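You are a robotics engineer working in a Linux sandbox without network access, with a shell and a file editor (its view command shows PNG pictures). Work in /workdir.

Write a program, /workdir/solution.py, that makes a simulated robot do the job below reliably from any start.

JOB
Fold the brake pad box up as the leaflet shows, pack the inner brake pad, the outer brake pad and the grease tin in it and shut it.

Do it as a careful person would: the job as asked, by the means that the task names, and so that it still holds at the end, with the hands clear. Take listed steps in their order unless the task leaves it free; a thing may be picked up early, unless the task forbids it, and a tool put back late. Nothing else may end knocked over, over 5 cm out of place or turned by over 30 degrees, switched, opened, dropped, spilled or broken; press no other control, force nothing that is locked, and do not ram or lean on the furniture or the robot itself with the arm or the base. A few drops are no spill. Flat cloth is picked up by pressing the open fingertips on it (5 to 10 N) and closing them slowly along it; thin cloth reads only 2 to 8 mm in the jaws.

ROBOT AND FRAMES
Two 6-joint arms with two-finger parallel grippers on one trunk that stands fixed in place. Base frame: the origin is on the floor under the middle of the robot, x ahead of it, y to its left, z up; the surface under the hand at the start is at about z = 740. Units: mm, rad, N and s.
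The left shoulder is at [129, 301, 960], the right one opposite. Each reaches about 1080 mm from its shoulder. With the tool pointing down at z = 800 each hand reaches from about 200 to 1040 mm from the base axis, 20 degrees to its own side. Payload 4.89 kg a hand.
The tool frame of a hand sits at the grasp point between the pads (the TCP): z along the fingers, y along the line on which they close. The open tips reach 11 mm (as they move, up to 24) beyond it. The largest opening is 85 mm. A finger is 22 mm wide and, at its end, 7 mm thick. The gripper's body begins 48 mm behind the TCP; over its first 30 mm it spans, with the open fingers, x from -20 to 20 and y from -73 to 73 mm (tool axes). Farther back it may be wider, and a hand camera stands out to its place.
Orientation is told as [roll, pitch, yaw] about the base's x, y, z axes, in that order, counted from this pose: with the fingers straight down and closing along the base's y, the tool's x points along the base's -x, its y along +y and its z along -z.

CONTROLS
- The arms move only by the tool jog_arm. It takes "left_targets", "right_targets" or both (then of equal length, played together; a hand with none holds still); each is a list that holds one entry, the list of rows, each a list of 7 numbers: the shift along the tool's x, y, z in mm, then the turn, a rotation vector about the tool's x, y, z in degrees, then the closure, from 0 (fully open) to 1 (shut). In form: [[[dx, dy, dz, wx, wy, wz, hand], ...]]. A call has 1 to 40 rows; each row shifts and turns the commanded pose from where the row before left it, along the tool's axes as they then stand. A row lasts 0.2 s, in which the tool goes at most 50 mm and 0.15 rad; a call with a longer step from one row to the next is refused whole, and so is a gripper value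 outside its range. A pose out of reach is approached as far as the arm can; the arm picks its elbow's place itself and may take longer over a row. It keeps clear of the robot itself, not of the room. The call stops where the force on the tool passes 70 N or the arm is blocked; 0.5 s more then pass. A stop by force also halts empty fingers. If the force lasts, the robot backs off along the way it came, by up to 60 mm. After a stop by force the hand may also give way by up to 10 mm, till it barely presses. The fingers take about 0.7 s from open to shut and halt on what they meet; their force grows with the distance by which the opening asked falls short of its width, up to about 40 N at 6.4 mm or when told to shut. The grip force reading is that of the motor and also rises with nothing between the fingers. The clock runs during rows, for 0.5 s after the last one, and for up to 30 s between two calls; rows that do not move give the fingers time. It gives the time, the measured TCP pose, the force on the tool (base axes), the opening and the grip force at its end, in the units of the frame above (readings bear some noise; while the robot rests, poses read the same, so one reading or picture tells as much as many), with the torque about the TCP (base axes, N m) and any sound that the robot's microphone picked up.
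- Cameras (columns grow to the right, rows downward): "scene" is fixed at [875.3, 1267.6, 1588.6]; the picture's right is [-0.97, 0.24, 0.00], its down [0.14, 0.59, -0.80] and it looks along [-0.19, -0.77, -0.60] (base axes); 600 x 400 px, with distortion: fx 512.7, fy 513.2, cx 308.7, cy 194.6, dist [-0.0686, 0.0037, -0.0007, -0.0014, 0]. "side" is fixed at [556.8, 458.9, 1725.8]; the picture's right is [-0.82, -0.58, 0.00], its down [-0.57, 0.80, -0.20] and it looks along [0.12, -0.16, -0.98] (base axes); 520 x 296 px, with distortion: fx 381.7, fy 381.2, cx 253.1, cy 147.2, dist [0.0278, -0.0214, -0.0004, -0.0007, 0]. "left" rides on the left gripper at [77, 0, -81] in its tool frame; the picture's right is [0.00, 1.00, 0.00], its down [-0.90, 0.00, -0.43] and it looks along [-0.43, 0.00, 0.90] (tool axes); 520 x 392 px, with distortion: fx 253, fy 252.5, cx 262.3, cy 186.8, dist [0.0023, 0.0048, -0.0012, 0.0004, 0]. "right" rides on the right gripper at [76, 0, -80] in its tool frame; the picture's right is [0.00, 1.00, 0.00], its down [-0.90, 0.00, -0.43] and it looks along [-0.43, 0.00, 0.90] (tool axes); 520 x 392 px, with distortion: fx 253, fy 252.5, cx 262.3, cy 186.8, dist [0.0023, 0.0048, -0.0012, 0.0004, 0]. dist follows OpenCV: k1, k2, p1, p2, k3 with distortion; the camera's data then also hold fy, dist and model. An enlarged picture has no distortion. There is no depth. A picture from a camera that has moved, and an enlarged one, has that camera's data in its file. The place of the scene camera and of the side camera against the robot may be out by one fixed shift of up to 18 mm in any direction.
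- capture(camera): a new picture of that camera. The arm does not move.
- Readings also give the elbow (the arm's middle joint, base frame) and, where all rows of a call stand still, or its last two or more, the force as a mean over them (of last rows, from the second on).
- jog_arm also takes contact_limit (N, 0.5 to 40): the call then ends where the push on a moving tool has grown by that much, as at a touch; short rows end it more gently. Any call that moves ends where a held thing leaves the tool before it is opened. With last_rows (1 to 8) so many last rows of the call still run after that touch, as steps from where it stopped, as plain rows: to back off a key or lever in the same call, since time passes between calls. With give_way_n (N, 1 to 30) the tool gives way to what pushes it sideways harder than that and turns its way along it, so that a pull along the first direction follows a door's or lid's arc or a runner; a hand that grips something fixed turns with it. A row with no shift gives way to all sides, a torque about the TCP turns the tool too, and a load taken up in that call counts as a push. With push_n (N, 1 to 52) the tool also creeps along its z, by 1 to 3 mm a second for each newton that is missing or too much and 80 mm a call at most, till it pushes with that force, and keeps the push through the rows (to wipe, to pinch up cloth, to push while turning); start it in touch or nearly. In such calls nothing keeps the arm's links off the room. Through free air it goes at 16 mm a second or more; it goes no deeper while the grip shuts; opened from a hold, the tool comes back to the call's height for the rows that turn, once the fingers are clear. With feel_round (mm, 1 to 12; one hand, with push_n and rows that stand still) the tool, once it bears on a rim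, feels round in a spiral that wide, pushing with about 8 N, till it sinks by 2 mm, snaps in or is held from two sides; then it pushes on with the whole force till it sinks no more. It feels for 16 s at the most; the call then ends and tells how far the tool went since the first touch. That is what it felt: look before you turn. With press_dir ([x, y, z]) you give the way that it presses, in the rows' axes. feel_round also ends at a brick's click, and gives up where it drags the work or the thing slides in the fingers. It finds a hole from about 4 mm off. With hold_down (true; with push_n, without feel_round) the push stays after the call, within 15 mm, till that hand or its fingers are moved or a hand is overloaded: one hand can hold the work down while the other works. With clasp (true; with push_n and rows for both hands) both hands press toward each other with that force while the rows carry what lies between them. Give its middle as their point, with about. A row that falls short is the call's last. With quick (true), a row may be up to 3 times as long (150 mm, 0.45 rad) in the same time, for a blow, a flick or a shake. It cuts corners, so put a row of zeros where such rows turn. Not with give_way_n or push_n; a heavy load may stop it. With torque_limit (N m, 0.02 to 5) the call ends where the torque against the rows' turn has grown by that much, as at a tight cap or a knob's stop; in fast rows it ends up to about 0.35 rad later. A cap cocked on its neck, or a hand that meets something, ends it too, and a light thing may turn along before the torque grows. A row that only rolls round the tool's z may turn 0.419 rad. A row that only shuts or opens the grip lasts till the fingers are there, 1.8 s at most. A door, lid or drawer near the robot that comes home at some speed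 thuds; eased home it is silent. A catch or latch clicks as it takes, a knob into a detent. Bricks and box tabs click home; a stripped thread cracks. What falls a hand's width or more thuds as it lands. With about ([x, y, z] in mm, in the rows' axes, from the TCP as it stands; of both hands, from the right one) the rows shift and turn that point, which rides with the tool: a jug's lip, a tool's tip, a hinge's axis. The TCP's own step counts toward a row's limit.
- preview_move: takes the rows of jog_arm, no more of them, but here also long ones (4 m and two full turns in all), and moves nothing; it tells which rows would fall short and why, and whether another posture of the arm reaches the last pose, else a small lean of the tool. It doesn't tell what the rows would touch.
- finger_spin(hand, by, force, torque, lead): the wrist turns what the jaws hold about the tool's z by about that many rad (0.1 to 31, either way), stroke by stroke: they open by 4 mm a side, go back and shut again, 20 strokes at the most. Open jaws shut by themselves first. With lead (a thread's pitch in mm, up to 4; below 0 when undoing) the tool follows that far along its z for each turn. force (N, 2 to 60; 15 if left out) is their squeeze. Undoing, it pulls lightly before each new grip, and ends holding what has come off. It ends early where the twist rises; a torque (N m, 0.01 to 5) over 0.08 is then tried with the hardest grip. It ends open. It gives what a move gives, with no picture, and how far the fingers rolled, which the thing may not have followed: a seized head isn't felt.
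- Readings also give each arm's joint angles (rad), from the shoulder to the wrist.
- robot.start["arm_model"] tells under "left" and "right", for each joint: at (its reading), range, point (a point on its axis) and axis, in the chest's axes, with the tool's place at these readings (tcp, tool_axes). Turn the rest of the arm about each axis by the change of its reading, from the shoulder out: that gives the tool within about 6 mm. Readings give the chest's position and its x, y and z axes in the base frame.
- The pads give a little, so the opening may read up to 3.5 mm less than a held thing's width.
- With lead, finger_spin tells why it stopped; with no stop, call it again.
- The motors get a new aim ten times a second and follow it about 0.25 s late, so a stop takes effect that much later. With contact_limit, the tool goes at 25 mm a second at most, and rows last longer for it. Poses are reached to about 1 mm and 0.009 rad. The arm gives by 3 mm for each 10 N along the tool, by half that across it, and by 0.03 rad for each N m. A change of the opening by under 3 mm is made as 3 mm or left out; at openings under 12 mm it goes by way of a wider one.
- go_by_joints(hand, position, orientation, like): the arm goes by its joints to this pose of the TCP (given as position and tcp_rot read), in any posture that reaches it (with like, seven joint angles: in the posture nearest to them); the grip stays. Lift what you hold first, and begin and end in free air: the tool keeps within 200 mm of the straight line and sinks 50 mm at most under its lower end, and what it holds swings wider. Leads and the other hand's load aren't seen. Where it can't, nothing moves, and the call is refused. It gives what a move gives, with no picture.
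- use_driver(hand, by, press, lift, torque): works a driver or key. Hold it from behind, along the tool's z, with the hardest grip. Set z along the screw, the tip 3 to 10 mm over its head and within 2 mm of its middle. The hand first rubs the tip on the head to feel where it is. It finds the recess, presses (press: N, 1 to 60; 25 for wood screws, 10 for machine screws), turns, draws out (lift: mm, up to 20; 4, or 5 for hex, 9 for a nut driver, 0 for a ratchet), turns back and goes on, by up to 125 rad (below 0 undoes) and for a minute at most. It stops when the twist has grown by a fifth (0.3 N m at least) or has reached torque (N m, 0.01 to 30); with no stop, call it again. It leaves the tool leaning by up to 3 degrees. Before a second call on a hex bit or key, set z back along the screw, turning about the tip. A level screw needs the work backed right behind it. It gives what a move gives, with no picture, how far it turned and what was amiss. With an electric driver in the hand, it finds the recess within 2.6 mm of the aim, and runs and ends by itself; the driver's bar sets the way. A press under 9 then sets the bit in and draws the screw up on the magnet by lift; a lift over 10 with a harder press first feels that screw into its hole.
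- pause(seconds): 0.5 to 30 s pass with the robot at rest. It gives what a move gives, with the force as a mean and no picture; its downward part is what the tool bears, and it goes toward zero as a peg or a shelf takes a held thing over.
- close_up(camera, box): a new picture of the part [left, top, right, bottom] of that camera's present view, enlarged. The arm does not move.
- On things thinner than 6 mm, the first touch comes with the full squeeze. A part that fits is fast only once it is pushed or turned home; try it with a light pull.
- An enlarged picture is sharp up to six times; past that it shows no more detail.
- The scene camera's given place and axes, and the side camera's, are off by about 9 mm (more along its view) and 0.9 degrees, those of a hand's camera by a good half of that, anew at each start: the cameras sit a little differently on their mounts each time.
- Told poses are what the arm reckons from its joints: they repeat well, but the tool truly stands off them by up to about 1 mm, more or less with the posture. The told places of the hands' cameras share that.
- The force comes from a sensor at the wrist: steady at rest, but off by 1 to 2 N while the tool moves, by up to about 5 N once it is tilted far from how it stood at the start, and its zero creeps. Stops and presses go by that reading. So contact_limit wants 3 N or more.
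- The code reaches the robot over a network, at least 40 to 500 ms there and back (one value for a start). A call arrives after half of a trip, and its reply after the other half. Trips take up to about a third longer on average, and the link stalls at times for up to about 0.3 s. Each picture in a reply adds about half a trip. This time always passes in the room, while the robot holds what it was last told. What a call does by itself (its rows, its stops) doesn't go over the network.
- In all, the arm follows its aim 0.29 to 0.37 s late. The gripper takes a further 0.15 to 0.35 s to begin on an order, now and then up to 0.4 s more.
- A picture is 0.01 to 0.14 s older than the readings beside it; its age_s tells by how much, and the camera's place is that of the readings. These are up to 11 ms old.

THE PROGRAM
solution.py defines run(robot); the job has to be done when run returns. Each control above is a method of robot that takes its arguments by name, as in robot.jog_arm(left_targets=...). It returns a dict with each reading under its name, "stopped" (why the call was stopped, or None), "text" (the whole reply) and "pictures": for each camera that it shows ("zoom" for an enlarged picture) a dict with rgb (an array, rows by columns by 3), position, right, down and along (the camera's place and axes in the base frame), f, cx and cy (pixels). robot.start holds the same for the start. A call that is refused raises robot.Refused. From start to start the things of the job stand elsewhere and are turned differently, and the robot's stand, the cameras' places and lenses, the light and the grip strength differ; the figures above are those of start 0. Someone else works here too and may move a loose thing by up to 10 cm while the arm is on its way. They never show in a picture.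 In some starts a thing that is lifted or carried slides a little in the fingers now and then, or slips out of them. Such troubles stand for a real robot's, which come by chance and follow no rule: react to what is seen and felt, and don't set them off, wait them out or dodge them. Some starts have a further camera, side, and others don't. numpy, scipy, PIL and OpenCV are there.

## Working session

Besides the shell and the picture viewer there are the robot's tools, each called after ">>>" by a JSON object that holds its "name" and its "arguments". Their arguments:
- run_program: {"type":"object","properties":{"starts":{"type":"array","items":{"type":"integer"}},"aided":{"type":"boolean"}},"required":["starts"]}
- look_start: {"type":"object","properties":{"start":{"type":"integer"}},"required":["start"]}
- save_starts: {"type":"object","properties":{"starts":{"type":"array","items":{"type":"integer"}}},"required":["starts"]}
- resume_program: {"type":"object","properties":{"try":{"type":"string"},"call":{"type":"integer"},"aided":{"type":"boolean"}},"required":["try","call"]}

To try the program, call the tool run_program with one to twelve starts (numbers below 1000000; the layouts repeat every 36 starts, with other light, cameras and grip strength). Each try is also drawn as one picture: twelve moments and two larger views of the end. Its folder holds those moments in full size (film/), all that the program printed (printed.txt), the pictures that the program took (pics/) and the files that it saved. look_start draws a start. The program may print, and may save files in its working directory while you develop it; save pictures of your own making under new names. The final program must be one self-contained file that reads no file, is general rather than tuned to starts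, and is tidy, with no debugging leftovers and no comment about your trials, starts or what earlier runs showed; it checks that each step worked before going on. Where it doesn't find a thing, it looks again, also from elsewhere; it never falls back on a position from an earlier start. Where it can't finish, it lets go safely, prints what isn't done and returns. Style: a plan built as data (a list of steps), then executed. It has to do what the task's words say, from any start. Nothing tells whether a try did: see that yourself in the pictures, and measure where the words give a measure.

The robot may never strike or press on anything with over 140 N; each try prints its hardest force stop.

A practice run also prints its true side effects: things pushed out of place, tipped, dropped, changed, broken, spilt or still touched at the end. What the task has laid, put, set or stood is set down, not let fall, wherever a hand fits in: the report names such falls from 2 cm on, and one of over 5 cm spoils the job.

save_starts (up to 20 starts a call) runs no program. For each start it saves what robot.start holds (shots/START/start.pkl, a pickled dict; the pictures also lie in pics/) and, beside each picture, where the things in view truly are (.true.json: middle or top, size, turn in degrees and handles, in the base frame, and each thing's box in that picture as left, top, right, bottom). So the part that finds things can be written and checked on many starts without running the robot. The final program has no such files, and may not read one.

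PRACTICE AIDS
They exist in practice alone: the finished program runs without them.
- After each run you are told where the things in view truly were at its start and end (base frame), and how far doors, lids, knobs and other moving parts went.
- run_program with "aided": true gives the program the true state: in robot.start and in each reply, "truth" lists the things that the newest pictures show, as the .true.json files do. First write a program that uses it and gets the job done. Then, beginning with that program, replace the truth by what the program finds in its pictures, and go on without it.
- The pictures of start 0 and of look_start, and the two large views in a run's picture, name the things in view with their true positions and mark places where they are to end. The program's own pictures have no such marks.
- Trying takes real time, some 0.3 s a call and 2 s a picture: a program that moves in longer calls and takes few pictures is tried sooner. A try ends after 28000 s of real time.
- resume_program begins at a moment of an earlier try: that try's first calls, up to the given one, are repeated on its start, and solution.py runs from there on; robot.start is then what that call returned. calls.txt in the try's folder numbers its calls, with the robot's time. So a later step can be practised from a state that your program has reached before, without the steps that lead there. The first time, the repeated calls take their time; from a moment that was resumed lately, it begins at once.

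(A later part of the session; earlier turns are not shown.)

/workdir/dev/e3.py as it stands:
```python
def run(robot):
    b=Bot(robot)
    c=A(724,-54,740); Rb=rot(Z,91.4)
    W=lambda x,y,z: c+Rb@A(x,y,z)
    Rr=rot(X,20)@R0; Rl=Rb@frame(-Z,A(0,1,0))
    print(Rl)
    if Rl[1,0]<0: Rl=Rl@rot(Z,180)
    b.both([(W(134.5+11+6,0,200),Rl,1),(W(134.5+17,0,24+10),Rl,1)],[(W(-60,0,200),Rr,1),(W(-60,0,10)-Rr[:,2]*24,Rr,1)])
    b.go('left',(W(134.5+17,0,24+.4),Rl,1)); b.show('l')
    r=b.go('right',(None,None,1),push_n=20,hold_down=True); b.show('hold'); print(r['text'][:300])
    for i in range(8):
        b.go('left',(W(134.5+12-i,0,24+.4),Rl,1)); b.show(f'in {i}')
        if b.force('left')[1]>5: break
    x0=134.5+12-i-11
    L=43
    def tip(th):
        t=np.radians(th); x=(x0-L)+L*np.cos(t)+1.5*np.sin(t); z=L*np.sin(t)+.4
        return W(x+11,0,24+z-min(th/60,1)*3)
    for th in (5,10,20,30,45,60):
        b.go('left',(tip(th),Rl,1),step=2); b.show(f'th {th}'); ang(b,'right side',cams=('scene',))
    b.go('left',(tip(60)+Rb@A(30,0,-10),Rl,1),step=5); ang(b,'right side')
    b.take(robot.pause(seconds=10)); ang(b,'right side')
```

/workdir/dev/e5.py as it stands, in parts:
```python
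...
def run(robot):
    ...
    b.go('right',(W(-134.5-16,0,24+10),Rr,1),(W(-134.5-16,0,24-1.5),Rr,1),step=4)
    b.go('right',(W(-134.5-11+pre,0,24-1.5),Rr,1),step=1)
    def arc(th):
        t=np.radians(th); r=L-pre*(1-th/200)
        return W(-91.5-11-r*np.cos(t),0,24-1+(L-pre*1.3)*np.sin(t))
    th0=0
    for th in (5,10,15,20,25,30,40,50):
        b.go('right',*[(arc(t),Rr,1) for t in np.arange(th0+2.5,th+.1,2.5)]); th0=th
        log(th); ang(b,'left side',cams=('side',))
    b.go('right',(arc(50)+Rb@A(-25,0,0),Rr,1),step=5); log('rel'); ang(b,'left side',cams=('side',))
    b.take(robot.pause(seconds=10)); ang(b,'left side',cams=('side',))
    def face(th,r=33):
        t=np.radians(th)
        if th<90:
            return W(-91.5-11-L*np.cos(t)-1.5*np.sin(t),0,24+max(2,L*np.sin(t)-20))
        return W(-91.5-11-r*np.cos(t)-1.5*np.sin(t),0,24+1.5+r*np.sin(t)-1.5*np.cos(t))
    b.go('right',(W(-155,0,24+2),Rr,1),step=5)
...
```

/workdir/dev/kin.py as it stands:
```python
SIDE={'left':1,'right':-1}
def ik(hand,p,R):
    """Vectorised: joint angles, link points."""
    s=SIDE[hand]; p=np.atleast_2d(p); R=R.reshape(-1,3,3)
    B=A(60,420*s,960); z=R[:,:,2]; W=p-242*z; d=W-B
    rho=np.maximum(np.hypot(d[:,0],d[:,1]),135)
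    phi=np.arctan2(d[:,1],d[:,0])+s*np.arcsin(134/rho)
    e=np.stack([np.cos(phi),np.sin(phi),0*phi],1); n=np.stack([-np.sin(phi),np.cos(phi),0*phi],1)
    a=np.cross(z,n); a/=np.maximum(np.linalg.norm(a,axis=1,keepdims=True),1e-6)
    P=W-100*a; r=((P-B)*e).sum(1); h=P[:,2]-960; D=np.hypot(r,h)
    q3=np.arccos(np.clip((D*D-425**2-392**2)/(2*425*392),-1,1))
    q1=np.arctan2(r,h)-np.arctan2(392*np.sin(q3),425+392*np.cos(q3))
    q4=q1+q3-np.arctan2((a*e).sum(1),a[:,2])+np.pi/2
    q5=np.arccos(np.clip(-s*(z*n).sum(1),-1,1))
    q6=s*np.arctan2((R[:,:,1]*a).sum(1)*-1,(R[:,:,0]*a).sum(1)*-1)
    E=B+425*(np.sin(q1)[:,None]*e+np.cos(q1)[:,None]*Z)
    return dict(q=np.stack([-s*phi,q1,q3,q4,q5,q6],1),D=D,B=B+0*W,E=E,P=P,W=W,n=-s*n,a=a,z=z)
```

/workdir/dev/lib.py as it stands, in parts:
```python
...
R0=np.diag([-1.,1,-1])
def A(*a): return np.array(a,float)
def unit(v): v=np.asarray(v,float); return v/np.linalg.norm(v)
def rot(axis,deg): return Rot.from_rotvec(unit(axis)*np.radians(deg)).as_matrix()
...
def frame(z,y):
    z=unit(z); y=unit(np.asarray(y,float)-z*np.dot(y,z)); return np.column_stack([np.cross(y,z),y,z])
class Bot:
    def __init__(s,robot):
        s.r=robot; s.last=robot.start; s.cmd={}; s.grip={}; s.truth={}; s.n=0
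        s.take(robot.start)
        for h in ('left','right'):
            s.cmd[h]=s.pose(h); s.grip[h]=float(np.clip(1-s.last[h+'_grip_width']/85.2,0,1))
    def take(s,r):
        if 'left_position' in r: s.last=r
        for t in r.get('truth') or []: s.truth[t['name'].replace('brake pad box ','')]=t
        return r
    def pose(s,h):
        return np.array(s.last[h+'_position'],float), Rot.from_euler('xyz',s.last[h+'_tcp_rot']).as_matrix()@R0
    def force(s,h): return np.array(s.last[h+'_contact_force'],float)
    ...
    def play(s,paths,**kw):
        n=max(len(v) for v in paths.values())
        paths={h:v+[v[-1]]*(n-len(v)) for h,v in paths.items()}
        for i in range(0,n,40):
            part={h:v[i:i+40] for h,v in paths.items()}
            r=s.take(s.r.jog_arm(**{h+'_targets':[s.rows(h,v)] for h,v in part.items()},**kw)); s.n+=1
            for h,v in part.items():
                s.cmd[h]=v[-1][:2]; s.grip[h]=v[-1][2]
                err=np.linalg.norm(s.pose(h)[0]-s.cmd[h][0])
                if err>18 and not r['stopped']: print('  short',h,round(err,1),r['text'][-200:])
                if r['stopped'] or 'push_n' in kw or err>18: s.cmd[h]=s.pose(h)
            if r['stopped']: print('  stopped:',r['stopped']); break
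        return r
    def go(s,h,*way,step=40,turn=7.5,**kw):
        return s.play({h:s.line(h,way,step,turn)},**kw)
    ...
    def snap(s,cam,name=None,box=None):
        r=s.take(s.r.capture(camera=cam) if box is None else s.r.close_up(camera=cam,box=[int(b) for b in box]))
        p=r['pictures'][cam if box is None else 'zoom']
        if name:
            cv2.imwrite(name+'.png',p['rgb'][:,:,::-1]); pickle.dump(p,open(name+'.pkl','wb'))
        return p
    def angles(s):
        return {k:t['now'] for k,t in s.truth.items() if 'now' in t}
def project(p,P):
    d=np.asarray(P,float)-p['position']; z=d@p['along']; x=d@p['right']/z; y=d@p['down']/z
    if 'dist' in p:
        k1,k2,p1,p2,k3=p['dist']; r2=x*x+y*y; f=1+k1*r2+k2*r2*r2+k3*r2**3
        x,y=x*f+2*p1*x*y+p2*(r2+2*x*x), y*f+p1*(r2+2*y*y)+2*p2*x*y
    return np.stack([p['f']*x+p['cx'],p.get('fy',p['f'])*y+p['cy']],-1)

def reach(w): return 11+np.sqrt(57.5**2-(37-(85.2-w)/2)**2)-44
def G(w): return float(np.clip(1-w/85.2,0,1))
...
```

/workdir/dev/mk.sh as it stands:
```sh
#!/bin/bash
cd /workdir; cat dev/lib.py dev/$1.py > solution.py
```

```bash
cd /workdir; cat dev/kin.py >> dev/lib.py; cat >> dev/lib.py <<'E'
np.set_printoptions(suppress=True,precision=1)
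OTHER={'left':'right','right':'left'}
class Job(Bot):
    def locate(s,cams=('side','scene'),quiet=False):
        s.truth={}
        for c in cams: s.snap(c)
        T=s.truth; t=T['brake pad box']; c=A(*t['centre'][:2]); y=np.radians(t['yaw'])
        P=[(0,0)];Q=[c]
        for n,p in (('left side',(-91.5,0)),('right side',(91.5,0)),('front wall',(0,-74)),('back wall',(0,74))):
            if n in T: P.append(p);Q.append(T[n]['pivot'][:2])
        P=np.array(P,float);Q=np.array(Q,float)
        if len(P)>2:
            a=P-P.mean(0);b=Q-Q.mean(0); y2=np.arctan2((a[:,0]*b[:,1]-a[:,1]*b[:,0]).sum(),(a*b).sum())
            y=y+.6*((y2-y+np.pi)%(2*np.pi)-np.pi)
        s.Rb=rot(Z,np.degrees(y)); s.c=A(*(Q.mean(0)-s.Rb[:2,:2]@P.mean(0)),740)
        if not quiet: print('    box',s.c[:2],round(np.degrees(y),1),'tilt',t['tilt'],{k.replace('left','L').replace('right','R'):round(v) for k,v in s.angles().items() if abs(v)>0.9})
    def at(s,tip,R,w=0):
        Q=s.Rb@R; return (s.c+s.Rb@np.asarray(tip,float)-Q[:,2]*reach(w),Q,G(w))
    def tip(s,h):
        p,R=s.pose(h); return s.Rb.T@(p+R[:,2]*reach(s.last[h+'_grip_width'])-s.c)
    def log(s,tag,*hs):
        print(tag,*[f"| {h[0]} tip {s.tip(h)} F {s.Rb.T@s.force(h)} w {s.last[h+'_grip_width']}" for h in hs], s.last.get('sound') or '', [l for l in s.last['text'].split('\n') if 'sound' in l or 'heard' in l] or '')
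    def travel(s,h,pose,zsafe=860):
        p,R=s.cmd[h]; q,Q,g=pose
        up=A(p[0],p[1],max(p[2],zsafe)); over=A(q[0],q[1],max(q[2],zsafe))
        def split(p,R):
            v=np.cross(-Z,R[:,2]); n=np.linalg.norm(v); v=v/max(n,1e-9)*np.arctan2(n,-R[2,2])
            F=Rot.from_rotvec(-v).as_matrix()@R; yaw=np.arctan2(-F[1,0],-F[0,0])
            phi=-SIDE[h]*ik(h,p,R)['q'][0,0]
            return v,phi+(yaw-phi+np.pi)%(2*np.pi)-np.pi
        v0,y0=split(up,R); v1,y1=split(over,Q)
        n=int(max(1,np.ceil(abs(y1-y0)/.4),np.ceil(np.linalg.norm(v1-v0)/.4)))
        way=[(up,R)]+[(up+(over-up)*t,Rot.from_rotvec(v0+(v1-v0)*t).as_matrix()@rot(Z,np.degrees(y0+(y1-y0)*t))@R0,g) for t in np.arange(1,n+1)/n]+[(q,Q,g)]
        return s.go(h,*way)
    def park(s,h):
        s.travel(h,(A(520,-60+SIDE[h]*300,980),R0,s.grip[h]))
    def hold(s,h,tip,R,depth=15,w=0):
        s.travel(h,s.at(A(*tip)+Z*10,R,w)); s.go(h,s.at(A(*tip)-Z*depth,R,w),step=4); s.log('hold',h)
    def view(s,name,cam='scene',at=(0,0,20),span=190):
        p=s.snap(cam); c=s.c+s.Rb@A(*at); u=project(p,c); k=span*p['f']/np.linalg.norm(c-p['position'])
        H,Wd=p['rgb'].shape[:2]
        s.snap(cam,name,[max(0,u[0]-k),max(0,u[1]-k*.66),min(Wd,u[0]+k),min(H,u[1]+k*.66)])
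def down(xdir,lean=None,deg=0):
    R=frame(-Z,np.cross(-Z,xdir))
    return R if not deg else rot(np.cross(Z,lean),deg)@R
def sc(t): return np.sin(np.radians(t)),np.cos(np.radians(t))
def lift(b,h,H,out,L,R,pre=8,top=50,half=11):
    """H hinge point at table level"""
    P=lambda r,z: b.at(H+out*(r+half)+Z*z,R)
    b.travel(h,P(L+6,12))
    way=[P(L+6,-1.5)+(4,),P(L-pre,-1.5)+(2,)]
    for t in np.arange(2.5,top+.1,2.5):
        s_,c_=sc(t); way.append(P((L-pre*(1-t/200))*c_,-1+(L-pre*1.3)*s_))
    b.go(h,*way); b.log('lifted',h)
    b.go(h,P(L+8,-1+(L-pre*1.3)*s_)+(8,),P(L+8,2)+(8,))
def push(b,h,H,out,L,R,t0,t1,r=33,half=11):
    def P(t):
        s_,c_=sc(t)
        if t<90: return b.at(H+out*(half+L*c_+1.5*s_)+Z*max(2,(r+1.5)*s_-(90-t)*.25),R)
        return b.at(H+out*(half+r*c_+1.5*s_)+Z*(1.5+r*s_-1.5*c_),R)
    return b.go(h,*[P(t) for t in np.linspace(t0,t1,int(abs(t1-t0)/5)+1)],step=6)
E
cat > dev/e6.py <<'E'
def ear(b,h,s,e,al=77,top=160):
    L=54 if e<0 else 49
    sa,ca=sc(al); hd=A(s*ca,0,sa); m=A(-s*sa,0,ca); H=A(s*91.5,e*70.7,1.5)
    R=down(s*X,s*X,10)
    def P(be):
        sb,cb=sc(be); d=e*cb*Y+sb*m; n=e*sb*Y-cb*m
        off=1.5+11*abs(cb)+7*abs(sb)
        return b.at(H+hd*16+d*33+n*off,R)
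    p=P(-20); b.travel(h,p)
    b.go(h,*[P(t) for t in np.arange(-10,top+.1,10)]); b.log(f'ear {s} {e}',h); b.locate(('side',))
    b.go(h,P(top-25)); b.go(h,(b.cmd[h][0]+Z*50,None),step=15)
def run(robot):
    b=Job(robot); b.locate()
    hand={1:'left',-1:'right'}
    for s in (-1,1):
        h=hand[s]; o=OTHER[h]
        if s==1: b.travel(o,b.at((-40,0,100),down(-X,-X,15)))
        else: b.park(h)
        b.hold(o,(-s*40,0,3),down(-s*X,-s*X,15))
        R=down(s*X); H=A(s*91.5,0,0)
        lift(b,h,H,s*X,43,R); b.locate(('side',))
        push(b,h,H,s*X,43,R,10,160); b.log('over',h); b.locate(('side',))
        push(b,h,H,s*X,43,R,160,60); b.locate()
        if s==-1: b.travel(h,b.at((-150,0,100),R)); b.travel(o,b.at((160,0,100),down(X)))
    for e in (-1,1): ear(b,'left',1,e)
    b.travel('left',b.at((140,0,110),down(X))); b.travel('right',b.at((-160,0,110),down(-X)))
    b.hold('left',(40,0,3),down(X,X,15),depth=8)
    for e in (-1,1): ear(b,'right',-1,e)
    b.park('right'); b.park('left'); b.locate(); b.view('v1'); b.view('v2','side')
E
dev/mk.sh e6
```

```text
(no output)
```

>>> {"name": "run_program", "arguments": {"starts": [23], "aided": true}}

```text
start 23: the program ran to its end; ended at 143 s after 60 calls; force stops 1, the hardest at 70 N; side effects: none; picture: runs/010_start23/film.png
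truly, at the start (base frame, mm): brake pad box middle [624.0, -117.0, 741.0], turned 91.0 degrees; inner brake pad middle [1053.0, -308.0, 749.0], turned -116.0 degrees; brake pad box inside top [622.0, -117.0, 743.0], turned 91.0 degrees; outer brake pad middle [889.0, -267.0, 749.0], turned -6.0 degrees; grease tin middle [752.0, -313.0, 749.0], turned -32.0 degrees; box leaflet middle [718.0, -519.0, 873.0], turned -178.0 degrees; brake pad box right back ear middle [527.0, -6.0, 741.0], turned to 0.0 degrees (shut 90.0, open 0.0); brake pad box right side middle [622.0, -4.0, 741.0], turned to 0.0 degrees (shut 90.0, open 0.0); brake pad box right lid wing middle [433.0, -17.0, 741.0], turned to 0.0 degrees (shut 90.0, open 0.0); brake pad box back wall middle [528.0, -119.0, 741.0], turned to -0.0 degrees (shut 90.0, open 0.0); brake pad box right front ear middle [720.0, -3.0, 741.0], turned to -0.0 degrees (shut 90.0, open 0.0); brake pad box lid middle [438.0, -120.0, 741.0], turned to 0.0 degrees (shut 90.0, open 0.0); brake pad box front wall middle [720.0, -116.0, 741.0], turned to -0.0 degrees (shut 90.0, open 0.0); brake pad box left back ear middle [531.0, -231.0, 741.0], turned to 0.0 degrees (shut 90.0, open 0.0); brake pad box wall top middle [745.0, -115.0, 741.0], turned to -0.0 degrees (shut 90.0, open 0.0); brake pad box left side middle [626.0, -230.0, 741.0], turned to 0.0 degrees (shut 90.0, open 0.0)
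truly, at the end (base frame, mm): brake pad box middle [694.0, -212.0, 742.0], turned 78.0 degrees; inner brake pad middle [1053.0, -308.0, 749.0], turned -116.0 degrees; brake pad box inside top [692.0, -212.0, 744.0], turned 78.0 degrees; outer brake pad middle [895.0, -270.0, 749.0], turned -5.0 degrees; grease tin middle [746.0, -349.0, 749.0], turned -50.0 degrees; brake pad box left back ear middle [605.0, -269.0, 769.0], turned to 82.6 degrees (shut 90.0, open 0.0); brake pad box left lid wing middle [487.0, -272.0, 742.0], turned to 0.0 degrees (shut 90.0, open 0.0); brake pad box left side middle [673.0, -308.0, 763.0], turned to 72.4 degrees (shut 90.0, open 0.0); box leaflet middle [718.0, -519.0, 873.0], turned -178.0 degrees; brake pad box back wall middle [600.0, -191.0, 742.0], turned to 0.4 degrees (shut 90.0, open 0.0); brake pad box lid middle [512.0, -172.0, 741.0], turned to 0.1 degrees (shut 90.0, open 0.0); brake pad box lid flap middle [428.0, -153.0, 741.0], turned to -0.0 degrees (shut 90.0, open 0.0); brake pad box left front ear middle [767.0, -333.0, 762.0], turned to -9.7 degrees (shut 90.0, open 0.0); brake pad box right back ear middle [622.0, -95.0, 762.0], turned to -4.3 degrees (shut 90.0, open 0.0); brake pad box right lid wing middle [532.0, -70.0, 742.0], turned to 0.2 degrees (shut 90.0, open 0.0); brake pad box front wall middle [787.0, -233.0, 744.0], turned to 2.4 degrees (shut 90.0, open 0.0)
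truly, parts that move: brake pad box right back ear turns from 90 (shut) to 0 (open) degrees: 0 at the start, -26.4 to 3.4 on the way, -4.3 at the end; brake pad box right side turns from 90 (shut) to 0 (open) degrees: 0 at the start, 0 to 146.4 on the way, 75.8 at the end; brake pad box right lid wing turns from 90 (shut) to 0 (open) degrees: 0 at the start, 0 to 0.2 on the way, 0.2 at the end; brake pad box back wall turns from 90 (shut) to 0 (open) degrees: -0 at the start, -0 to 3 on the way, 0.4 at the end; brake pad box right front ear turns from 90 (shut) to 0 (open) degrees: -0 at the start, -26.4 to 155.9 on the way, 82.1 at the end; brake pad box lid turns from 90 (shut) to 0 (open) degrees: 0 at the start, -0.3 to 0.3 on the way, 0.1 at the end; brake pad box front wall turns from 90 (shut) to 0 (open) degrees: -0 at the start, -2.2 to 2.7 on the way, 2.4 at the end; brake pad box left back ear turns from 90 (shut) to 0 (open) degrees: 0 at the start, -27.6 to 156.9 on the way, 82.6 at the end
    box [ 624.2 -117.2] 90.9 tilt 0 {}
hold | l tip [40.  -0.   4.6] F [ 4.4  9.8 32.8] w 0.0  
lifted | r tip [-133.5   -0.2   28.9] F [-20.    2.3  10.9] w 0.0  
    box [ 625.2 -115.8] 90.9 tilt 0 {'L side': 17}
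over | r tip [-76.4  -0.2  20.8] F [-11.6   6.2  15.4] w 0.0  
    box [ 625.6 -116.2] 90.9 tilt 0 {'L side': 147, 'L back ear': -28, 'L front ear': -28}
    box [ 625.8 -116.2] 90.9 tilt 0 {'L side': 79, 'L back ear': -14, 'L front ear': -14}
hold | r tip [-40.5  -0.4   4.7] F [-1.   9.2 37.8] w 0.0  
lifted | l tip [133.3  -0.7  27.5] F [18.7  2.1  9.1] w 0.0  
    box [ 627.  -118.4] 91.1 tilt 0 {'R side': 16, 'L side': 79, 'L back ear': -14, 'L front ear': -14}
over | l tip [75.8 -0.2 20.9] F [11.8  4.5 14.6] w 0.0  
    box [ 627.2 -118.4] 91.0 tilt 0 {'R side': 146, 'L side': 79, 'R back ear': -26, 'R front ear': -26, 'L back ear': -14, 'L front ear': -14}
    box [ 627.4 -118.2] 90.9 tilt 0 {'R side': 79, 'L side': 79, 'R back ear': -13, 'R front ear': -13, 'L back ear': -14, 'L front ear': -14}
ear 1 -1 | l tip [ 70.5 -44.7  23. ] F [-0.9 -0.8  0. ] w 0.0  
    box [ 627.8 -117.8] 90.9 tilt 0 {'R front ear': 156, 'L side': 79, 'R side': 73, 'L back ear': -14, 'L front ear': -14, 'R back ear': -13}
  stopped: stopped in row 9 (left hand): the force on the tool passed its limit at 70 N (the readings are from after the stop); the commanded pose is now the measured one
ear 1 1 | l tip [73.4 46.  36.3] F [12.8 13.9 34.5] w 0.0  
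    box [ 668.6 -167.2] 84.1 tilt 3 {'R back ear': 2, 'back wall': 3, 'L side': 79, 'R side': 68, 'L back ear': -11, 'R front ear': 82, 'front wall': -2, 'L front ear': -14}
hold | l tip [41.2 -1.8  8.1] F [ 5.9  4.  24. ] w 0.0  
  short right 18.5 llow a turn about the tool's z of: [4.538, -1.396]
chest position: [-0.7, 0.3, 960.1]
chest axes: [[1.0, 0.0, 0.0006], [0.0, 1.0, -0.0003], [-0.0006, 0.0003, 1.0]]
stops so far: 1, the hardest at 70 N
ear -1 -1 | r tip [-70.5 -44.8  22.7] F [-0.2 -0.7 -0.4] w 0.0  
    box [ 694.6 -211.6] 77.1 tilt 1 {'R side': 77, 'R back ear': -4, 'L side': 79, 'front wall': 3, 'L front ear': -10, 'R front ear': 82, 'L back ear': -11}
ear -1 1 | r tip [-69.8  44.6  22. ] F [ 0.8  0.3 -0.2] w 0.0  
    box [ 694.8 -212.4] 77.2 tilt 1 {'L back ear': 157, 'R side': 76, 'L side': 75, 'R back ear': -4, 'R front ear': 82, 'L front ear': -10, 'front wall': 2}
    box [ 693.9 -211.9] 77.7 tilt 0 {'L back ear': 83, 'L side': 72, 'L front ear': -10, 'R back ear': -4, 'front wall': 2}
```

View /workdir/runs/010_start23/film.png

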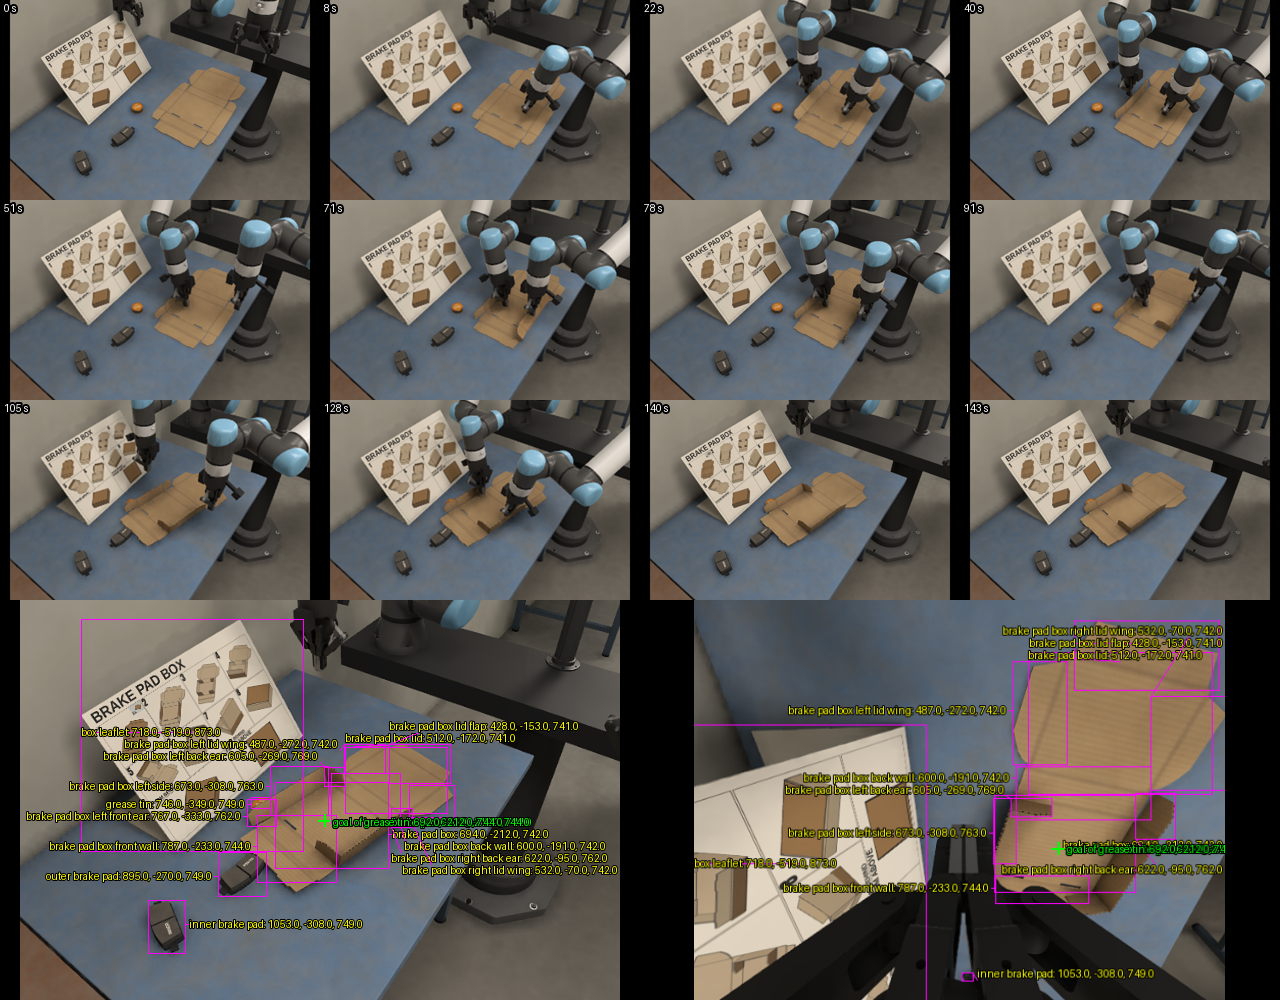

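```bash
cd /workdir; python3 - <<'E'
s=open('dev/lib.py').read()
s=s.replace("if r['stopped']: print('  stopped:',r['stopped']); break","""if r['stopped']:
                if 'contact_limit' in kw: break
                print('  stopped:',r['stopped'],{h:(s.pose(h)[0],s.force(h)) for h in paths}); raise SystemExit""")
s+='''
def ear(b,h,s,e,al=74,top=160):
    sa,ca=sc(al); hd=A(s*ca,0,sa); m=A(-s*sa,0,ca); H=A(s*91.5,e*70.7,1.5)
    R=down(s*X,s*X,10)
    def P(be,up=0):
        sb,cb=sc(be); d=e*cb*Y+sb*m; n=e*sb*Y-cb*m
        off=1.5+11*abs(cb)+7*abs(sb)
        return b.at(H+hd*(20+up)+d*33+n*off,R)
    b.travel(h,P(-35,45))
    b.go(h,P(-35)+(12,),*[P(t) for t in np.arange(-20,top+.1,10)]); b.log(f'ear {s} {e}',h)
    b.go(h,P(top-25),P(top-50)); b.go(h,(b.cmd[h][0]+Z*50,None),step=15)
'''
open('dev/lib.py','w').write(s)
E
cat > dev/e6.py <<'E'
def run(robot):
    b=Job(robot); b.locate()
    hand={1:'left',-1:'right'}
    for s in (-1,1):
        h=hand[s]; o=OTHER[h]
        if s==-1: b.park(h)
        b.hold(o,(-s*40,0,3),down(-s*X,-s*X,15))
        R=down(s*X); H=A(s*91.5,0,0)
        lift(b,h,H,s*X,43,R)
        push(b,h,H,s*X,43,R,10,148); b.log('over',h); b.locate(('side',))
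        push(b,h,H,s*X,43,R,148,50)
        if s==-1: b.travel(h,b.at((-150,0,100),R)); b.travel(o,b.at((160,0,100),down(X)))
    b.locate()
    for e in (-1,1): ear(b,'left',1,e)
    b.travel('left',b.at((140,0,110),down(X))); b.travel('right',b.at((-160,0,110),down(-X)))
    b.hold('left',(40,0,3),down(X,X,15),depth=8)
    for e in (-1,1): ear(b,'right',-1,e)
    b.park('right'); b.park('left'); b.locate(); b.view('v1'); print('calls',b.n)
E
dev/mk.sh e6
```

```text
(no output)
```

>>> {"name": "run_program", "arguments": {"starts": [23], "aided": true}}

```text
start 23: the program ran to its end; ended at 138 s after 49 calls; force stops 0; side effects: none; picture: runs/011_start23/film.png
truly, at the start (base frame, mm): brake pad box middle [624.0, -117.0, 741.0], turned 91.0 degrees; inner brake pad middle [1053.0, -308.0, 749.0], turned -116.0 degrees; brake pad box inside top [622.0, -117.0, 743.0], turned 91.0 degrees; outer brake pad middle [889.0, -267.0, 749.0], turned -6.0 degrees; grease tin middle [752.0, -313.0, 749.0], turned -32.0 degrees; box leaflet middle [718.0, -519.0, 873.0], turned -178.0 degrees; brake pad box right back ear middle [527.0, -6.0, 741.0], turned to 0.0 degrees (shut 90.0, open 0.0); brake pad box right side middle [622.0, -4.0, 741.0], turned to 0.0 degrees (shut 90.0, open 0.0); brake pad box right lid wing middle [433.0, -17.0, 741.0], turned to 0.0 degrees (shut 90.0, open 0.0); brake pad box back wall middle [528.0, -119.0, 741.0], turned to -0.0 degrees (shut 90.0, open 0.0); brake pad box right front ear middle [720.0, -3.0, 741.0], turned to -0.0 degrees (shut 90.0, open 0.0); brake pad box lid middle [438.0, -120.0, 741.0], turned to 0.0 degrees (shut 90.0, open 0.0); brake pad box front wall middle [720.0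, -116.0, 741.0], turned to -0.0 degrees (shut 90.0, open 0.0); brake pad box left back ear middle [531.0, -231.0, 741.0], turned to 0.0 degrees (shut 90.0, open 0.0); brake pad box wall top middle [745.0, -115.0, 741.0], turned to -0.0 degrees (shut 90.0, open 0.0); brake pad box left side middle [626.0, -230.0, 741.0], turned to 0.0 degrees (shut 90.0, open 0.0)
truly, at the end (base frame, mm): brake pad box middle [628.0, -118.0, 741.0], turned 91.0 degrees; inner brake pad middle [1053.0, -308.0, 749.0], turned -116.0 degrees; brake pad box inside top [626.0, -118.0, 743.0], turned 91.0 degrees; outer brake pad middle [889.0, -267.0, 749.0], turned -6.0 degrees; grease tin middle [752.0, -313.0, 749.0], turned -32.0 degrees; brake pad box left back ear middle [554.0, -196.0, 771.0], turned to 79.5 degrees (shut 90.0, open 0.0); brake pad box left side middle [630.0, -217.0, 761.0], turned to 67.2 degrees (shut 90.0, open 0.0); brake pad box left lid wing middle [441.0, -224.0, 742.0], turned to -0.0 degrees (shut 90.0, open 0.0); box leaflet middle [718.0, -519.0, 873.0], turned -178.0 degrees; brake pad box left front ear middle [705.0, -191.0, 772.0], turned to 80.8 degrees (shut 90.0, open 0.0); brake pad box back wall middle [532.0, -119.0, 742.0], turned to 0.0 degrees (shut 90.0, open 0.0); brake pad box lid middle [442.0, -121.0, 742.0], turned to -0.0 degrees (shut 90.0, open 0.0); brake pad box right back ear middle [552.0, -41.0, 771.0], turned to 79.5 degrees (shut 90.0, open 0.0); brake pad box right side middle [626.0, -18.0, 761.0], turned to 67.1 degrees (shut 90.0, open 0.0); brake pad box right lid wing middle [437.0, -18.0, 742.0], turned to 0.0 degrees (shut 90.0, open 0.0); brake pad box lid flap middle [356.0, -122.0, 741.0], turned to -0.0 degrees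 (shut 90.0, open 0.0)
truly, parts that move: brake pad box right back ear turns from 90 (shut) to 0 (open) degrees: 0 at the start, -6.7 to 153.6 on the way, 79.5 at the end; brake pad box right side turns from 90 (shut) to 0 (open) degrees: 0 at the start, 0 to 138 on the way, 67.1 at the end; brake pad box right lid wing turns from 90 (shut) to 0 (open) degrees: 0 at the start, 0 to 0 on the way, 0 at the end; brake pad box back wall turns from 90 (shut) to 0 (open) degrees: -0 at the start, -0 to 0.2 on the way, 0 at the end; brake pad box right front ear turns from 90 (shut) to 0 (open) degrees: -0 at the start, -6.7 to 155.5 on the way, 80.1 at the end; brake pad box lid turns from 90 (shut) to 0 (open) degrees: 0 at the start, -0.1 to 0 on the way, -0 at the end; brake pad box front wall turns from 90 (shut) to 0 (open) degrees: -0 at the start, -0 to -0 on the way, 0 at the end; brake pad box left back ear turns from 90 (shut) to 0 (open) degrees: 0 at the start, -9 to 154.5 on the way, 79.5 at the end
    box [ 624.2 -117.2] 90.9 tilt 0 {}
hold | l tip [40.  -0.   4.6] F [ 4.4  9.8 32.8] w 0.0  
lifted | r tip [-133.7   -1.    28.6] F [-20.4   2.6  10.9] w 0.0  
over | r tip [-77.7  -0.4  24. ] F [-6.3  3.   7.8] w 0.0  
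    box [ 625.6 -116.2] 90.9 tilt 0 {'L side': 139, 'L back ear': -9, 'L front ear': -9}
hold | r tip [-40.3  -0.    4.8] F [-1.   9.2 38.2] w 0.0  
lifted | l tip [133.3  -0.9  27.6] F [19.   2.4  9.2] w 0.0  
over | l tip [77.  -0.5 24. ] F [5.  1.4 7.9] w 0.0  
    box [ 627.2 -118.4] 91.0 tilt 0 {'R side': 138, 'L side': 74, 'R back ear': -7, 'R front ear': -7, 'L back ear': -1, 'L front ear': -1}
    box [ 627.4 -118.2] 90.9 tilt 0 {'R side': 74, 'L side': 74, 'R back ear': -1, 'R front ear': -1, 'L back ear': -1, 'L front ear': -1}
ear 1 -1 | l tip [ 73.6 -44.6  27.8] F [-0.6 -0.1  0.1] w 0.0  
ear 1 1 | l tip [72.7 44.8 27.7] F [-0.9  1.1  0. ] w 0.0  
hold | l tip [39.2  0.1  4.8] F [ 2.7  5.5 18.7] w 0.0  
ear -1 -1 | r tip [-73.9 -44.5  29.2] F [ 0.4 -1.3 -0.1] w 0.0  
ear -1 1 | r tip [-72.9  44.2  27.6] F [ 0.3 -0.2  0. ] w 0.0  
    box [ 628.2 -117.7] 91.0 tilt 0 {'L back ear': 80, 'L side': 67, 'L front ear': 81, 'R back ear': 80, 'R side': 67}
calls 39
```

```bash
cd /workdir
cat > dev/e7.py <<'E'
def run(robot):
    b=Job(robot); b.locate()
    b.hold('left',(35,35,3),down(X,unit(A(1,1,0)),20),depth=12)
    h='right'; R=down(-Y); H=A(0,-74,0)
    lift(b,h,H,-Y,92,R,pre=5,top=45); b.locate(('side',))
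    push(b,h,H,-Y,92,R,15,75,r=78); b.log('75',h); b.locate(); 
    for y,z in ((-90,78),(-80,78),(-70,76),(-60,73),(-50,68)):
        b.go(h,b.at((0,y,z),R),step=5); b.log('p',h); b.locate()
    b.view('v1',span=130)
    b.go(h,b.at((0,-130,68),R),step=8); b.locate(); b.view('v2',span=130)
E
dev/mk.sh e7
```

```text
(no output)
```

>>> {"name": "resume_program", "arguments": {"try": "011_start23", "call": 49, "aided": true}}

```text
start 23: the program ran to its end; ended at 191 s after 33 calls; force stops 0; side effects: pad box is still touched; pad box right back ear is still touched; picture: runs/012_start23/film.png
truly, at the start (base frame, mm): brake pad box middle [624.0, -117.0, 741.0], turned 91.0 degrees; inner brake pad middle [1053.0, -308.0, 749.0], turned -116.0 degrees; brake pad box inside top [622.0, -117.0, 743.0], turned 91.0 degrees; outer brake pad middle [889.0, -267.0, 749.0], turned -6.0 degrees; grease tin middle [752.0, -313.0, 749.0], turned -32.0 degrees; box leaflet middle [718.0, -519.0, 873.0], turned -178.0 degrees; brake pad box right back ear middle [527.0, -6.0, 741.0], turned to 0.0 degrees (shut 90.0, open 0.0); brake pad box right side middle [622.0, -4.0, 741.0], turned to 0.0 degrees (shut 90.0, open 0.0); brake pad box right lid wing middle [433.0, -17.0, 741.0], turned to 0.0 degrees (shut 90.0, open 0.0); brake pad box back wall middle [528.0, -119.0, 741.0], turned to -0.0 degrees (shut 90.0, open 0.0); brake pad box right front ear middle [720.0, -3.0, 741.0], turned to -0.0 degrees (shut 90.0, open 0.0); brake pad box lid middle [438.0, -120.0, 741.0], turned to 0.0 degrees (shut 90.0, open 0.0); brake pad box front wall middle [720.0, -116.0, 741.0], turned to -0.0 degrees (shut 90.0, open 0.0); brake pad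 box left back ear middle [531.0, -231.0, 741.0], turned to 0.0 degrees (shut 90.0, open 0.0); brake pad box wall top middle [745.0, -115.0, 741.0], turned to -0.0 degrees (shut 90.0, open 0.0); brake pad box left side middle [626.0, -230.0, 741.0], turned to 0.0 degrees (shut 90.0, open 0.0)
truly, at the end (base frame, mm): brake pad box middle [629.0, -118.0, 741.0], turned 91.0 degrees; inner brake pad middle [1053.0, -308.0, 749.0], turned -116.0 degrees; brake pad box inside top [628.0, -118.0, 743.0], turned 91.0 degrees; outer brake pad middle [889.0, -267.0, 749.0], turned -6.0 degrees; grease tin middle [752.0, -313.0, 749.0], turned -32.0 degrees; brake pad box right back ear middle [548.0, -41.0, 770.0], turned to 67.1 degrees (shut 90.0, open 0.0); brake pad box right side middle [628.0, -18.0, 762.0], turned to 67.9 degrees (shut 90.0, open 0.0); brake pad box back wall middle [534.0, -120.0, 741.0], turned to 0.2 degrees (shut 90.0, open 0.0); brake pad box wall top middle [750.0, -116.0, 742.0], turned to -0.2 degrees (shut 90.0, open 0.0); brake pad box inner wall middle [774.0, -116.0, 742.0], turned to -0.0 degrees (shut 90.0, open 0.0); brake pad box front wall middle [725.0, -117.0, 742.0], turned to 0.4 degrees (shut 90.0, open 0.0); brake pad box right front ear middle [704.0, -42.0, 771.0], turned to 80.0 degrees (shut 90.0, open 0.0); brake pad box left front ear middle [706.0, -192.0, 772.0], turned to 80.7 degrees (shut 90.0, open 0.0); brake pad box left back ear middle [555.0, -197.0, 770.0], turned to 79.4 degrees (shut 90.0, open 0.0); brake pad box left side middle [631.0, -218.0, 761.0], turned to 67.2 degrees (shut 90.0, open 0.0); brake pad box lid middle [443.0, -121.0, 742.0], turned to -0.1 degrees (shut 90.0, open 0.0)
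truly, parts that move: brake pad box right back ear turns from 90 (shut) to 0 (open) degrees: 0 at the start, -6.7 to 153.6 on the way, 67.1 at the end; brake pad box right side turns from 90 (shut) to 0 (open) degrees: 0 at the start, 0 to 138 on the way, 67.9 at the end; brake pad box right lid wing turns from 90 (shut) to 0 (open) degrees: 0 at the start, 0 to 0 on the way, 0 at the end; brake pad box back wall turns from 90 (shut) to 0 (open) degrees: -0 at the start, -0 to 0.2 on the way, 0.2 at the end; brake pad box right front ear turns from 90 (shut) to 0 (open) degrees: -0 at the start, -6.7 to 155.5 on the way, 80 at the end; brake pad box lid turns from 90 (shut) to 0 (open) degrees: 0 at the start, -0.1 to 0 on the way, -0.1 at the end; brake pad box front wall turns from 90 (shut) to 0 (open) degrees: -0 at the start, -0 to 0.5 on the way, 0.4 at the end; brake pad box left back ear turns from 90 (shut) to 0 (open) degrees: 0 at the start, -9 to 154.5 on the way, 79.4 at the end
    box [ 628.2 -117.7] 91.0 tilt 0 {'L back ear': 80, 'L side': 67, 'L front ear': 81, 'R back ear': 80, 'R side': 67}
hold | l tip [35.7 35.5  4.6] F [ 4.4  6.2 28.9] w 0.0  
lifted | r tip [   0.6 -148.2   61.7] F [ 0.2 -0.5 -0.3] w 0.0  
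    box [ 628.8 -117.8] 90.9 tilt 0 {'R back ear': 67, 'R side': 68, 'R front ear': 80, 'L back ear': 79, 'L front ear': 81, 'L side': 67}
75 | r tip [   0.3 -110.9   75.3] F [ 0.4 -0.6 -0.1] w 0.0  
    box [ 629.  -117.8] 90.8 tilt 0 {'R back ear': 67, 'R side': 68, 'R front ear': 80, 'L front ear': 81, 'L back ear': 79, 'L side': 67}
p | r tip [  0.2 -90.8  79.7] F [ 0.7 -0.8 -0.3] w 0.0  
    box [ 629.2 -117.8] 90.9 tilt 0 {'R back ear': 67, 'R side': 68, 'R front ear': 80, 'L front ear': 81, 'L back ear': 79, 'L side': 67}
p | r tip [  0.8 -81.1  79.6] F [ 0.5 -0.5  0.3] w 0.0  
    box [ 629.2 -117.8] 90.9 tilt 0 {'R back ear': 67, 'R side': 68, 'R front ear': 80, 'L front ear': 81, 'L back ear': 79, 'L side': 67}
p | r tip [ -0.  -71.1  77.8] F [ 0.4 -0.2  0.4] w 0.0  
    box [ 629.2 -117.8] 90.9 tilt 0 {'R back ear': 67, 'R side': 68, 'R front ear': 80, 'L front ear': 81, 'L back ear': 79, 'L side': 67}
p | r tip [  0.4 -61.   75. ] F [ 0.7 -0.7  0.4] w 0.0  
    box [ 629.2 -117.8] 90.9 tilt 0 {'R back ear': 67, 'R side': 68, 'R front ear': 80, 'L front ear': 81, 'L back ear': 79, 'L side': 67}
p | r tip [  0.5 -51.7  70.1] F [ 0.2 -0.6  0.1] w 0.0  
    box [ 629.2 -118. ] 90.9 tilt 0 {'R back ear': 67, 'R side': 68, 'R front ear': 80, 'L front ear': 81, 'L back ear': 79, 'L side': 67}
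    box [ 629.2 -118.2] 90.9 tilt 0 {'R back ear': 67, 'R side': 68, 'R front ear': 80, 'L front ear': 81, 'L back ear': 79, 'L side': 67}
```

```bash
cd /workdir; cat > dev/e8.py <<'E'
def run(robot):
    b=Job(robot); b.locate()
    b.park('left')
    Rl=rot(Y,25.5)@R0
    for i,(x,y) in enumerate([(0,-115),(0,40),(0,200)]):
        b.travel('right',(b.c+b.Rb@A(x,y,300)+A(25,0,0)-Rl@A(77,0,-81),Rl,0))
        p=b.snap('right'); u=project(p,b.c+b.Rb@A(x,y,3))
        b.snap('right',f'z{i}',[u[0]-125,u[1]-94,u[0]+125,u[1]+94])
    b.travel('right',(A(790,-270,850),R0,0))
    p=b.snap('right'); u=project(p,A(889,-267,750)); b.snap('right','pad',[u[0]-90,u[1]-68,u[0]+90,u[1]+68])
    b.view('pads',at=(-150,-265,8),span=75)
E
dev/mk.sh e8
```

```text
(no output)
```

>>> {"name": "run_program", "arguments": {"starts": [23], "aided": true}}

```text
start 23: the program ran to its end; ended at 20 s after 17 calls; force stops 0; side effects: none; picture: runs/013_start23/film.png
truly, at the start (base frame, mm): brake pad box middle [624.0, -117.0, 741.0], turned 91.0 degrees; inner brake pad middle [1053.0, -308.0, 749.0], turned -116.0 degrees; brake pad box inside top [622.0, -117.0, 743.0], turned 91.0 degrees; outer brake pad middle [889.0, -267.0, 749.0], turned -6.0 degrees; grease tin middle [752.0, -313.0, 749.0], turned -32.0 degrees; box leaflet middle [718.0, -519.0, 873.0], turned -178.0 degrees; brake pad box right back ear middle [527.0, -6.0, 741.0], turned to 0.0 degrees (shut 90.0, open 0.0); brake pad box right side middle [622.0, -4.0, 741.0], turned to 0.0 degrees (shut 90.0, open 0.0); brake pad box right lid wing middle [433.0, -17.0, 741.0], turned to 0.0 degrees (shut 90.0, open 0.0); brake pad box back wall middle [528.0, -119.0, 741.0],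 turned to -0.0 degrees (shut 90.0, open 0.0); brake pad box right front ear middle [720.0, -3.0, 741.0], turned to -0.0 degrees (shut 90.0, open 0.0); brake pad box lid middle [438.0, -120.0, 741.0], turned to 0.0 degrees (shut 90.0, open 0.0); brake pad box front wall middle [720.0, -116.0, 741.0], turned to -0.0 degrees (shut 90.0, open 0.0); brake pad box left back ear middle [531.0, -231.0, 741.0], turned to 0.0 degrees (shut 90.0, open 0.0); brake pad box wall top middle [745.0, -115.0, 741.0], turned to -0.0 degrees (shut 90.0, open 0.0); brake pad box left side middle [626.0, -230.0, 741.0], turned to 0.0 degrees (shut 90.0, open 0.0)
truly, at the end (base frame, mm): brake pad box middle [624.0, -117.0, 741.0], turned 91.0 degrees; inner brake pad middle [1053.0, -308.0, 749.0], turned -116.0 degrees; brake pad box inside top [622.0, -117.0, 743.0], turned 91.0 degrees; outer brake pad middle [889.0, -267.0, 749.0], turned -6.0 degrees; grease tin middle [752.0, -313.0, 749.0], turned -32.0 degrees; brake pad box left front ear middle [724.0, -228.0, 741.0], turned to -0.0 degrees (shut 90.0, open 0.0); brake pad box inner wall middle [769.0, -115.0, 741.0], turned to 0.0 degrees (shut 90.0, open 0.0); brake pad box left side middle [626.0, -230.0, 741.0], turned to 0.0 degrees (shut 90.0, open 0.0); brake pad box wall top middle [745.0, -115.0, 741.0], turned to -0.0 degrees (shut 90.0, open 0.0); brake pad box front wall middle [720.0, -116.0, 741.0], turned to -0.0 degrees (shut 90.0, open 0.0); box leaflet middle [718.0, -519.0, 873.0], turned -178.0 degrees; brake pad box left back ear middle [531.0, -231.0, 741.0], turned to 0.0 degrees (shut 90.0, open 0.0); brake pad box right front ear middle [720.0, -3.0, 741.0], turned to -0.0 degrees (shut 90.0, open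 0.0); brake pad box back wall middle [528.0, -119.0, 741.0], turned to -0.0 degrees (shut 90.0, open 0.0); brake pad box right side middle [622.0, -4.0, 741.0], turned to 0.0 degrees (shut 90.0, open 0.0); brake pad box right back ear middle [527.0, -6.0, 741.0], turned to 0.0 degrees (shut 90.0, open 0.0)
truly, parts that move: brake pad box right back ear turns from 90 (shut) to 0 (open) degrees: 0 at the start, 0 to 0 on the way, 0 at the end; brake pad box right side turns from 90 (shut) to 0 (open) degrees: 0 at the start, 0 to 0 on the way, 0 at the end; brake pad box right lid wing turns from 90 (shut) to 0 (open) degrees: 0 at the start, 0 to 0 on the way, 0 at the end; brake pad box back wall turns from 90 (shut) to 0 (open) degrees: -0 at the start, -0 to -0 on the way, -0 at the end; brake pad box right front ear turns from 90 (shut) to 0 (open) degrees: -0 at the start, -0 to -0 on the way, -0 at the end; brake pad box lid turns from 90 (shut) to 0 (open) degrees: 0 at the start, 0 to 0 on the way, 0 at the end; brake pad box front wall turns from 90 (shut) to 0 (open) degrees: -0 at the start, -0 to -0 on the way, -0 at the end; brake pad box left back ear turns from 90 (shut) to 0 (open) degrees: 0 at the start, 0 to 0 on the way, 0 at the end
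    box [ 624.2 -117.2] 90.9 tilt 0 {}
```

```bash
cd /workdir; cat > tmp/rect.py <<'E'
import sys; sys.path.insert(0,'dev')
from lib import *
from scipy.optimize import least_squares
c=A(624.2,-117.2,742.8); Rb=rot(Z,90.9)
S=4
outs=[]
for i,(y0,y1) in enumerate([(-180,-50),(55,130),(115,300)]):
    xs=np.arange(-145,145,1/S); ys=np.arange(y1,y0,-1/S)
    XX,YY=np.meshgrid(xs,ys); P=c+XX[...,None]*Rb[:,0]+YY[...,None]*Rb[:,1]
    p=pickle.load(open(f'runs/013_start23/z{i}.pkl','rb')); u=project(p,P).astype('f4')
    im=cv2.remap(p['rgb'][:,:,::-1].copy(),u[...,0],u[...,1],cv2.INTER_CUBIC)
    f=im.astype(float); m=((f[...,2]-f[...,0])>15).astype('u1')
    cs,_=cv2.findContours(m,cv2.RETR_CCOMP,cv2.CHAIN_APPROX_NONE)
    for k in cs:
        if cv2.contourArea(k)>800:
            a=cv2.approxPolyDP(k,2.5,True)[:,0]
            print(i,[(round(float(xs[x]),1),round(float(ys[y]),1)) for x,y in a])
    outs.append(im)
pads=np.hstack([cv2.resize(cv2.imread(f'runs/013_start23/{n}.png'),(580,400)) for n in ('pad','pads')])
cv2.imwrite('tmp/a.png',np.vstack([outs[0],pads]))
E
python3 tmp/rect.py
```

```text
0 [(-131.0, -50.0), (-130.8, -73.8), (-129.0, -76.8), (-129.2, -108.2), (-128.2, -111.2), (-119.0, -128.5), (-93.2, -128.8), (-91.5, -126.8), (-91.5, -120.0), (-86.8, -121.2), (-84.0, -161.5), (-83.0, -165.8), (-66.5, -166.0), (-64.8, -168.2), (-62.0, -169.0), (-34.5, -168.8), (-31.2, -166.0), (-26.8, -165.8), (29.8, -166.0), (31.8, -166.5), (34.0, -168.8), (59.8, -169.0), (63.8, -168.8), (66.5, -166.0), (82.0, -166.0), (83.2, -165.2), (86.5, -121.2), (91.2, -120.2), (91.5, -127.8), (93.0, -129.0), (118.5, -129.0), (121.8, -124.5), (129.0, -109.2), (128.8, -76.5), (130.8, -73.5), (131.0, -50.0)]
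0 [(31.2, -70.0), (35.2, -69.0), (61.8, -69.0), (66.0, -69.8), (66.2, -72.5), (64.0, -73.2), (32.2, -73.2), (31.2, -72.5)]
0 [(-66.5, -70.5), (-64.5, -69.0), (-32.5, -69.2), (-31.5, -71.5), (-32.2, -73.0), (-64.8, -73.2), (-66.2, -72.5)]
1 [(-128.5, 96.8), (-128.2, 69.8), (-130.2, 67.0), (-130.5, 55.2), (131.2, 55.2), (131.0, 67.8), (129.2, 69.2), (129.2, 97.5), (119.0, 116.8), (92.5, 116.5), (91.8, 108.8), (92.0, 69.8), (91.5, 69.0), (90.0, 69.8), (89.2, 73.0), (89.8, 110.2), (89.2, 113.0), (85.8, 114.2), (85.5, 118.0), (95.0, 122.2), (103.2, 130.0), (-102.5, 130.0), (-94.2, 122.2), (-84.8, 118.0), (-84.8, 114.5), (-87.8, 113.8), (-88.8, 112.5), (-88.5, 71.8), (-89.0, 69.5), (-90.2, 68.5), (-91.5, 69.8), (-91.2, 115.0), (-92.2, 116.8), (-118.0, 116.8), (-120.0, 114.5)]
2 [(-112.2, 120.5), (-111.5, 115.2), (-92.0, 115.2), (-92.0, 120.5), (-93.0, 121.2), (-110.8, 121.2)]
2 [(118.5, 231.2), (85.5, 245.0), (85.0, 250.8), (80.2, 252.0), (79.0, 253.5), (69.2, 283.5), (68.0, 285.0), (-68.0, 285.0), (-69.2, 283.5), (-79.0, 253.8), (-80.0, 252.2), (-85.0, 250.8), (-85.5, 245.2), (-115.2, 233.2), (-118.8, 230.8), (-118.8, 161.0), (-112.5, 148.0), (-104.8, 136.0), (-97.8, 128.8), (-93.5, 125.8), (-85.5, 122.8), (-85.5, 119.0), (-88.2, 118.2), (-89.2, 115.2), (89.2, 115.2), (88.2, 118.0), (85.2, 118.8), (85.0, 122.2), (86.2, 123.5), (91.8, 124.5), (97.8, 128.5), (104.8, 136.0), (112.5, 148.0), (118.5, 160.0)]
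```

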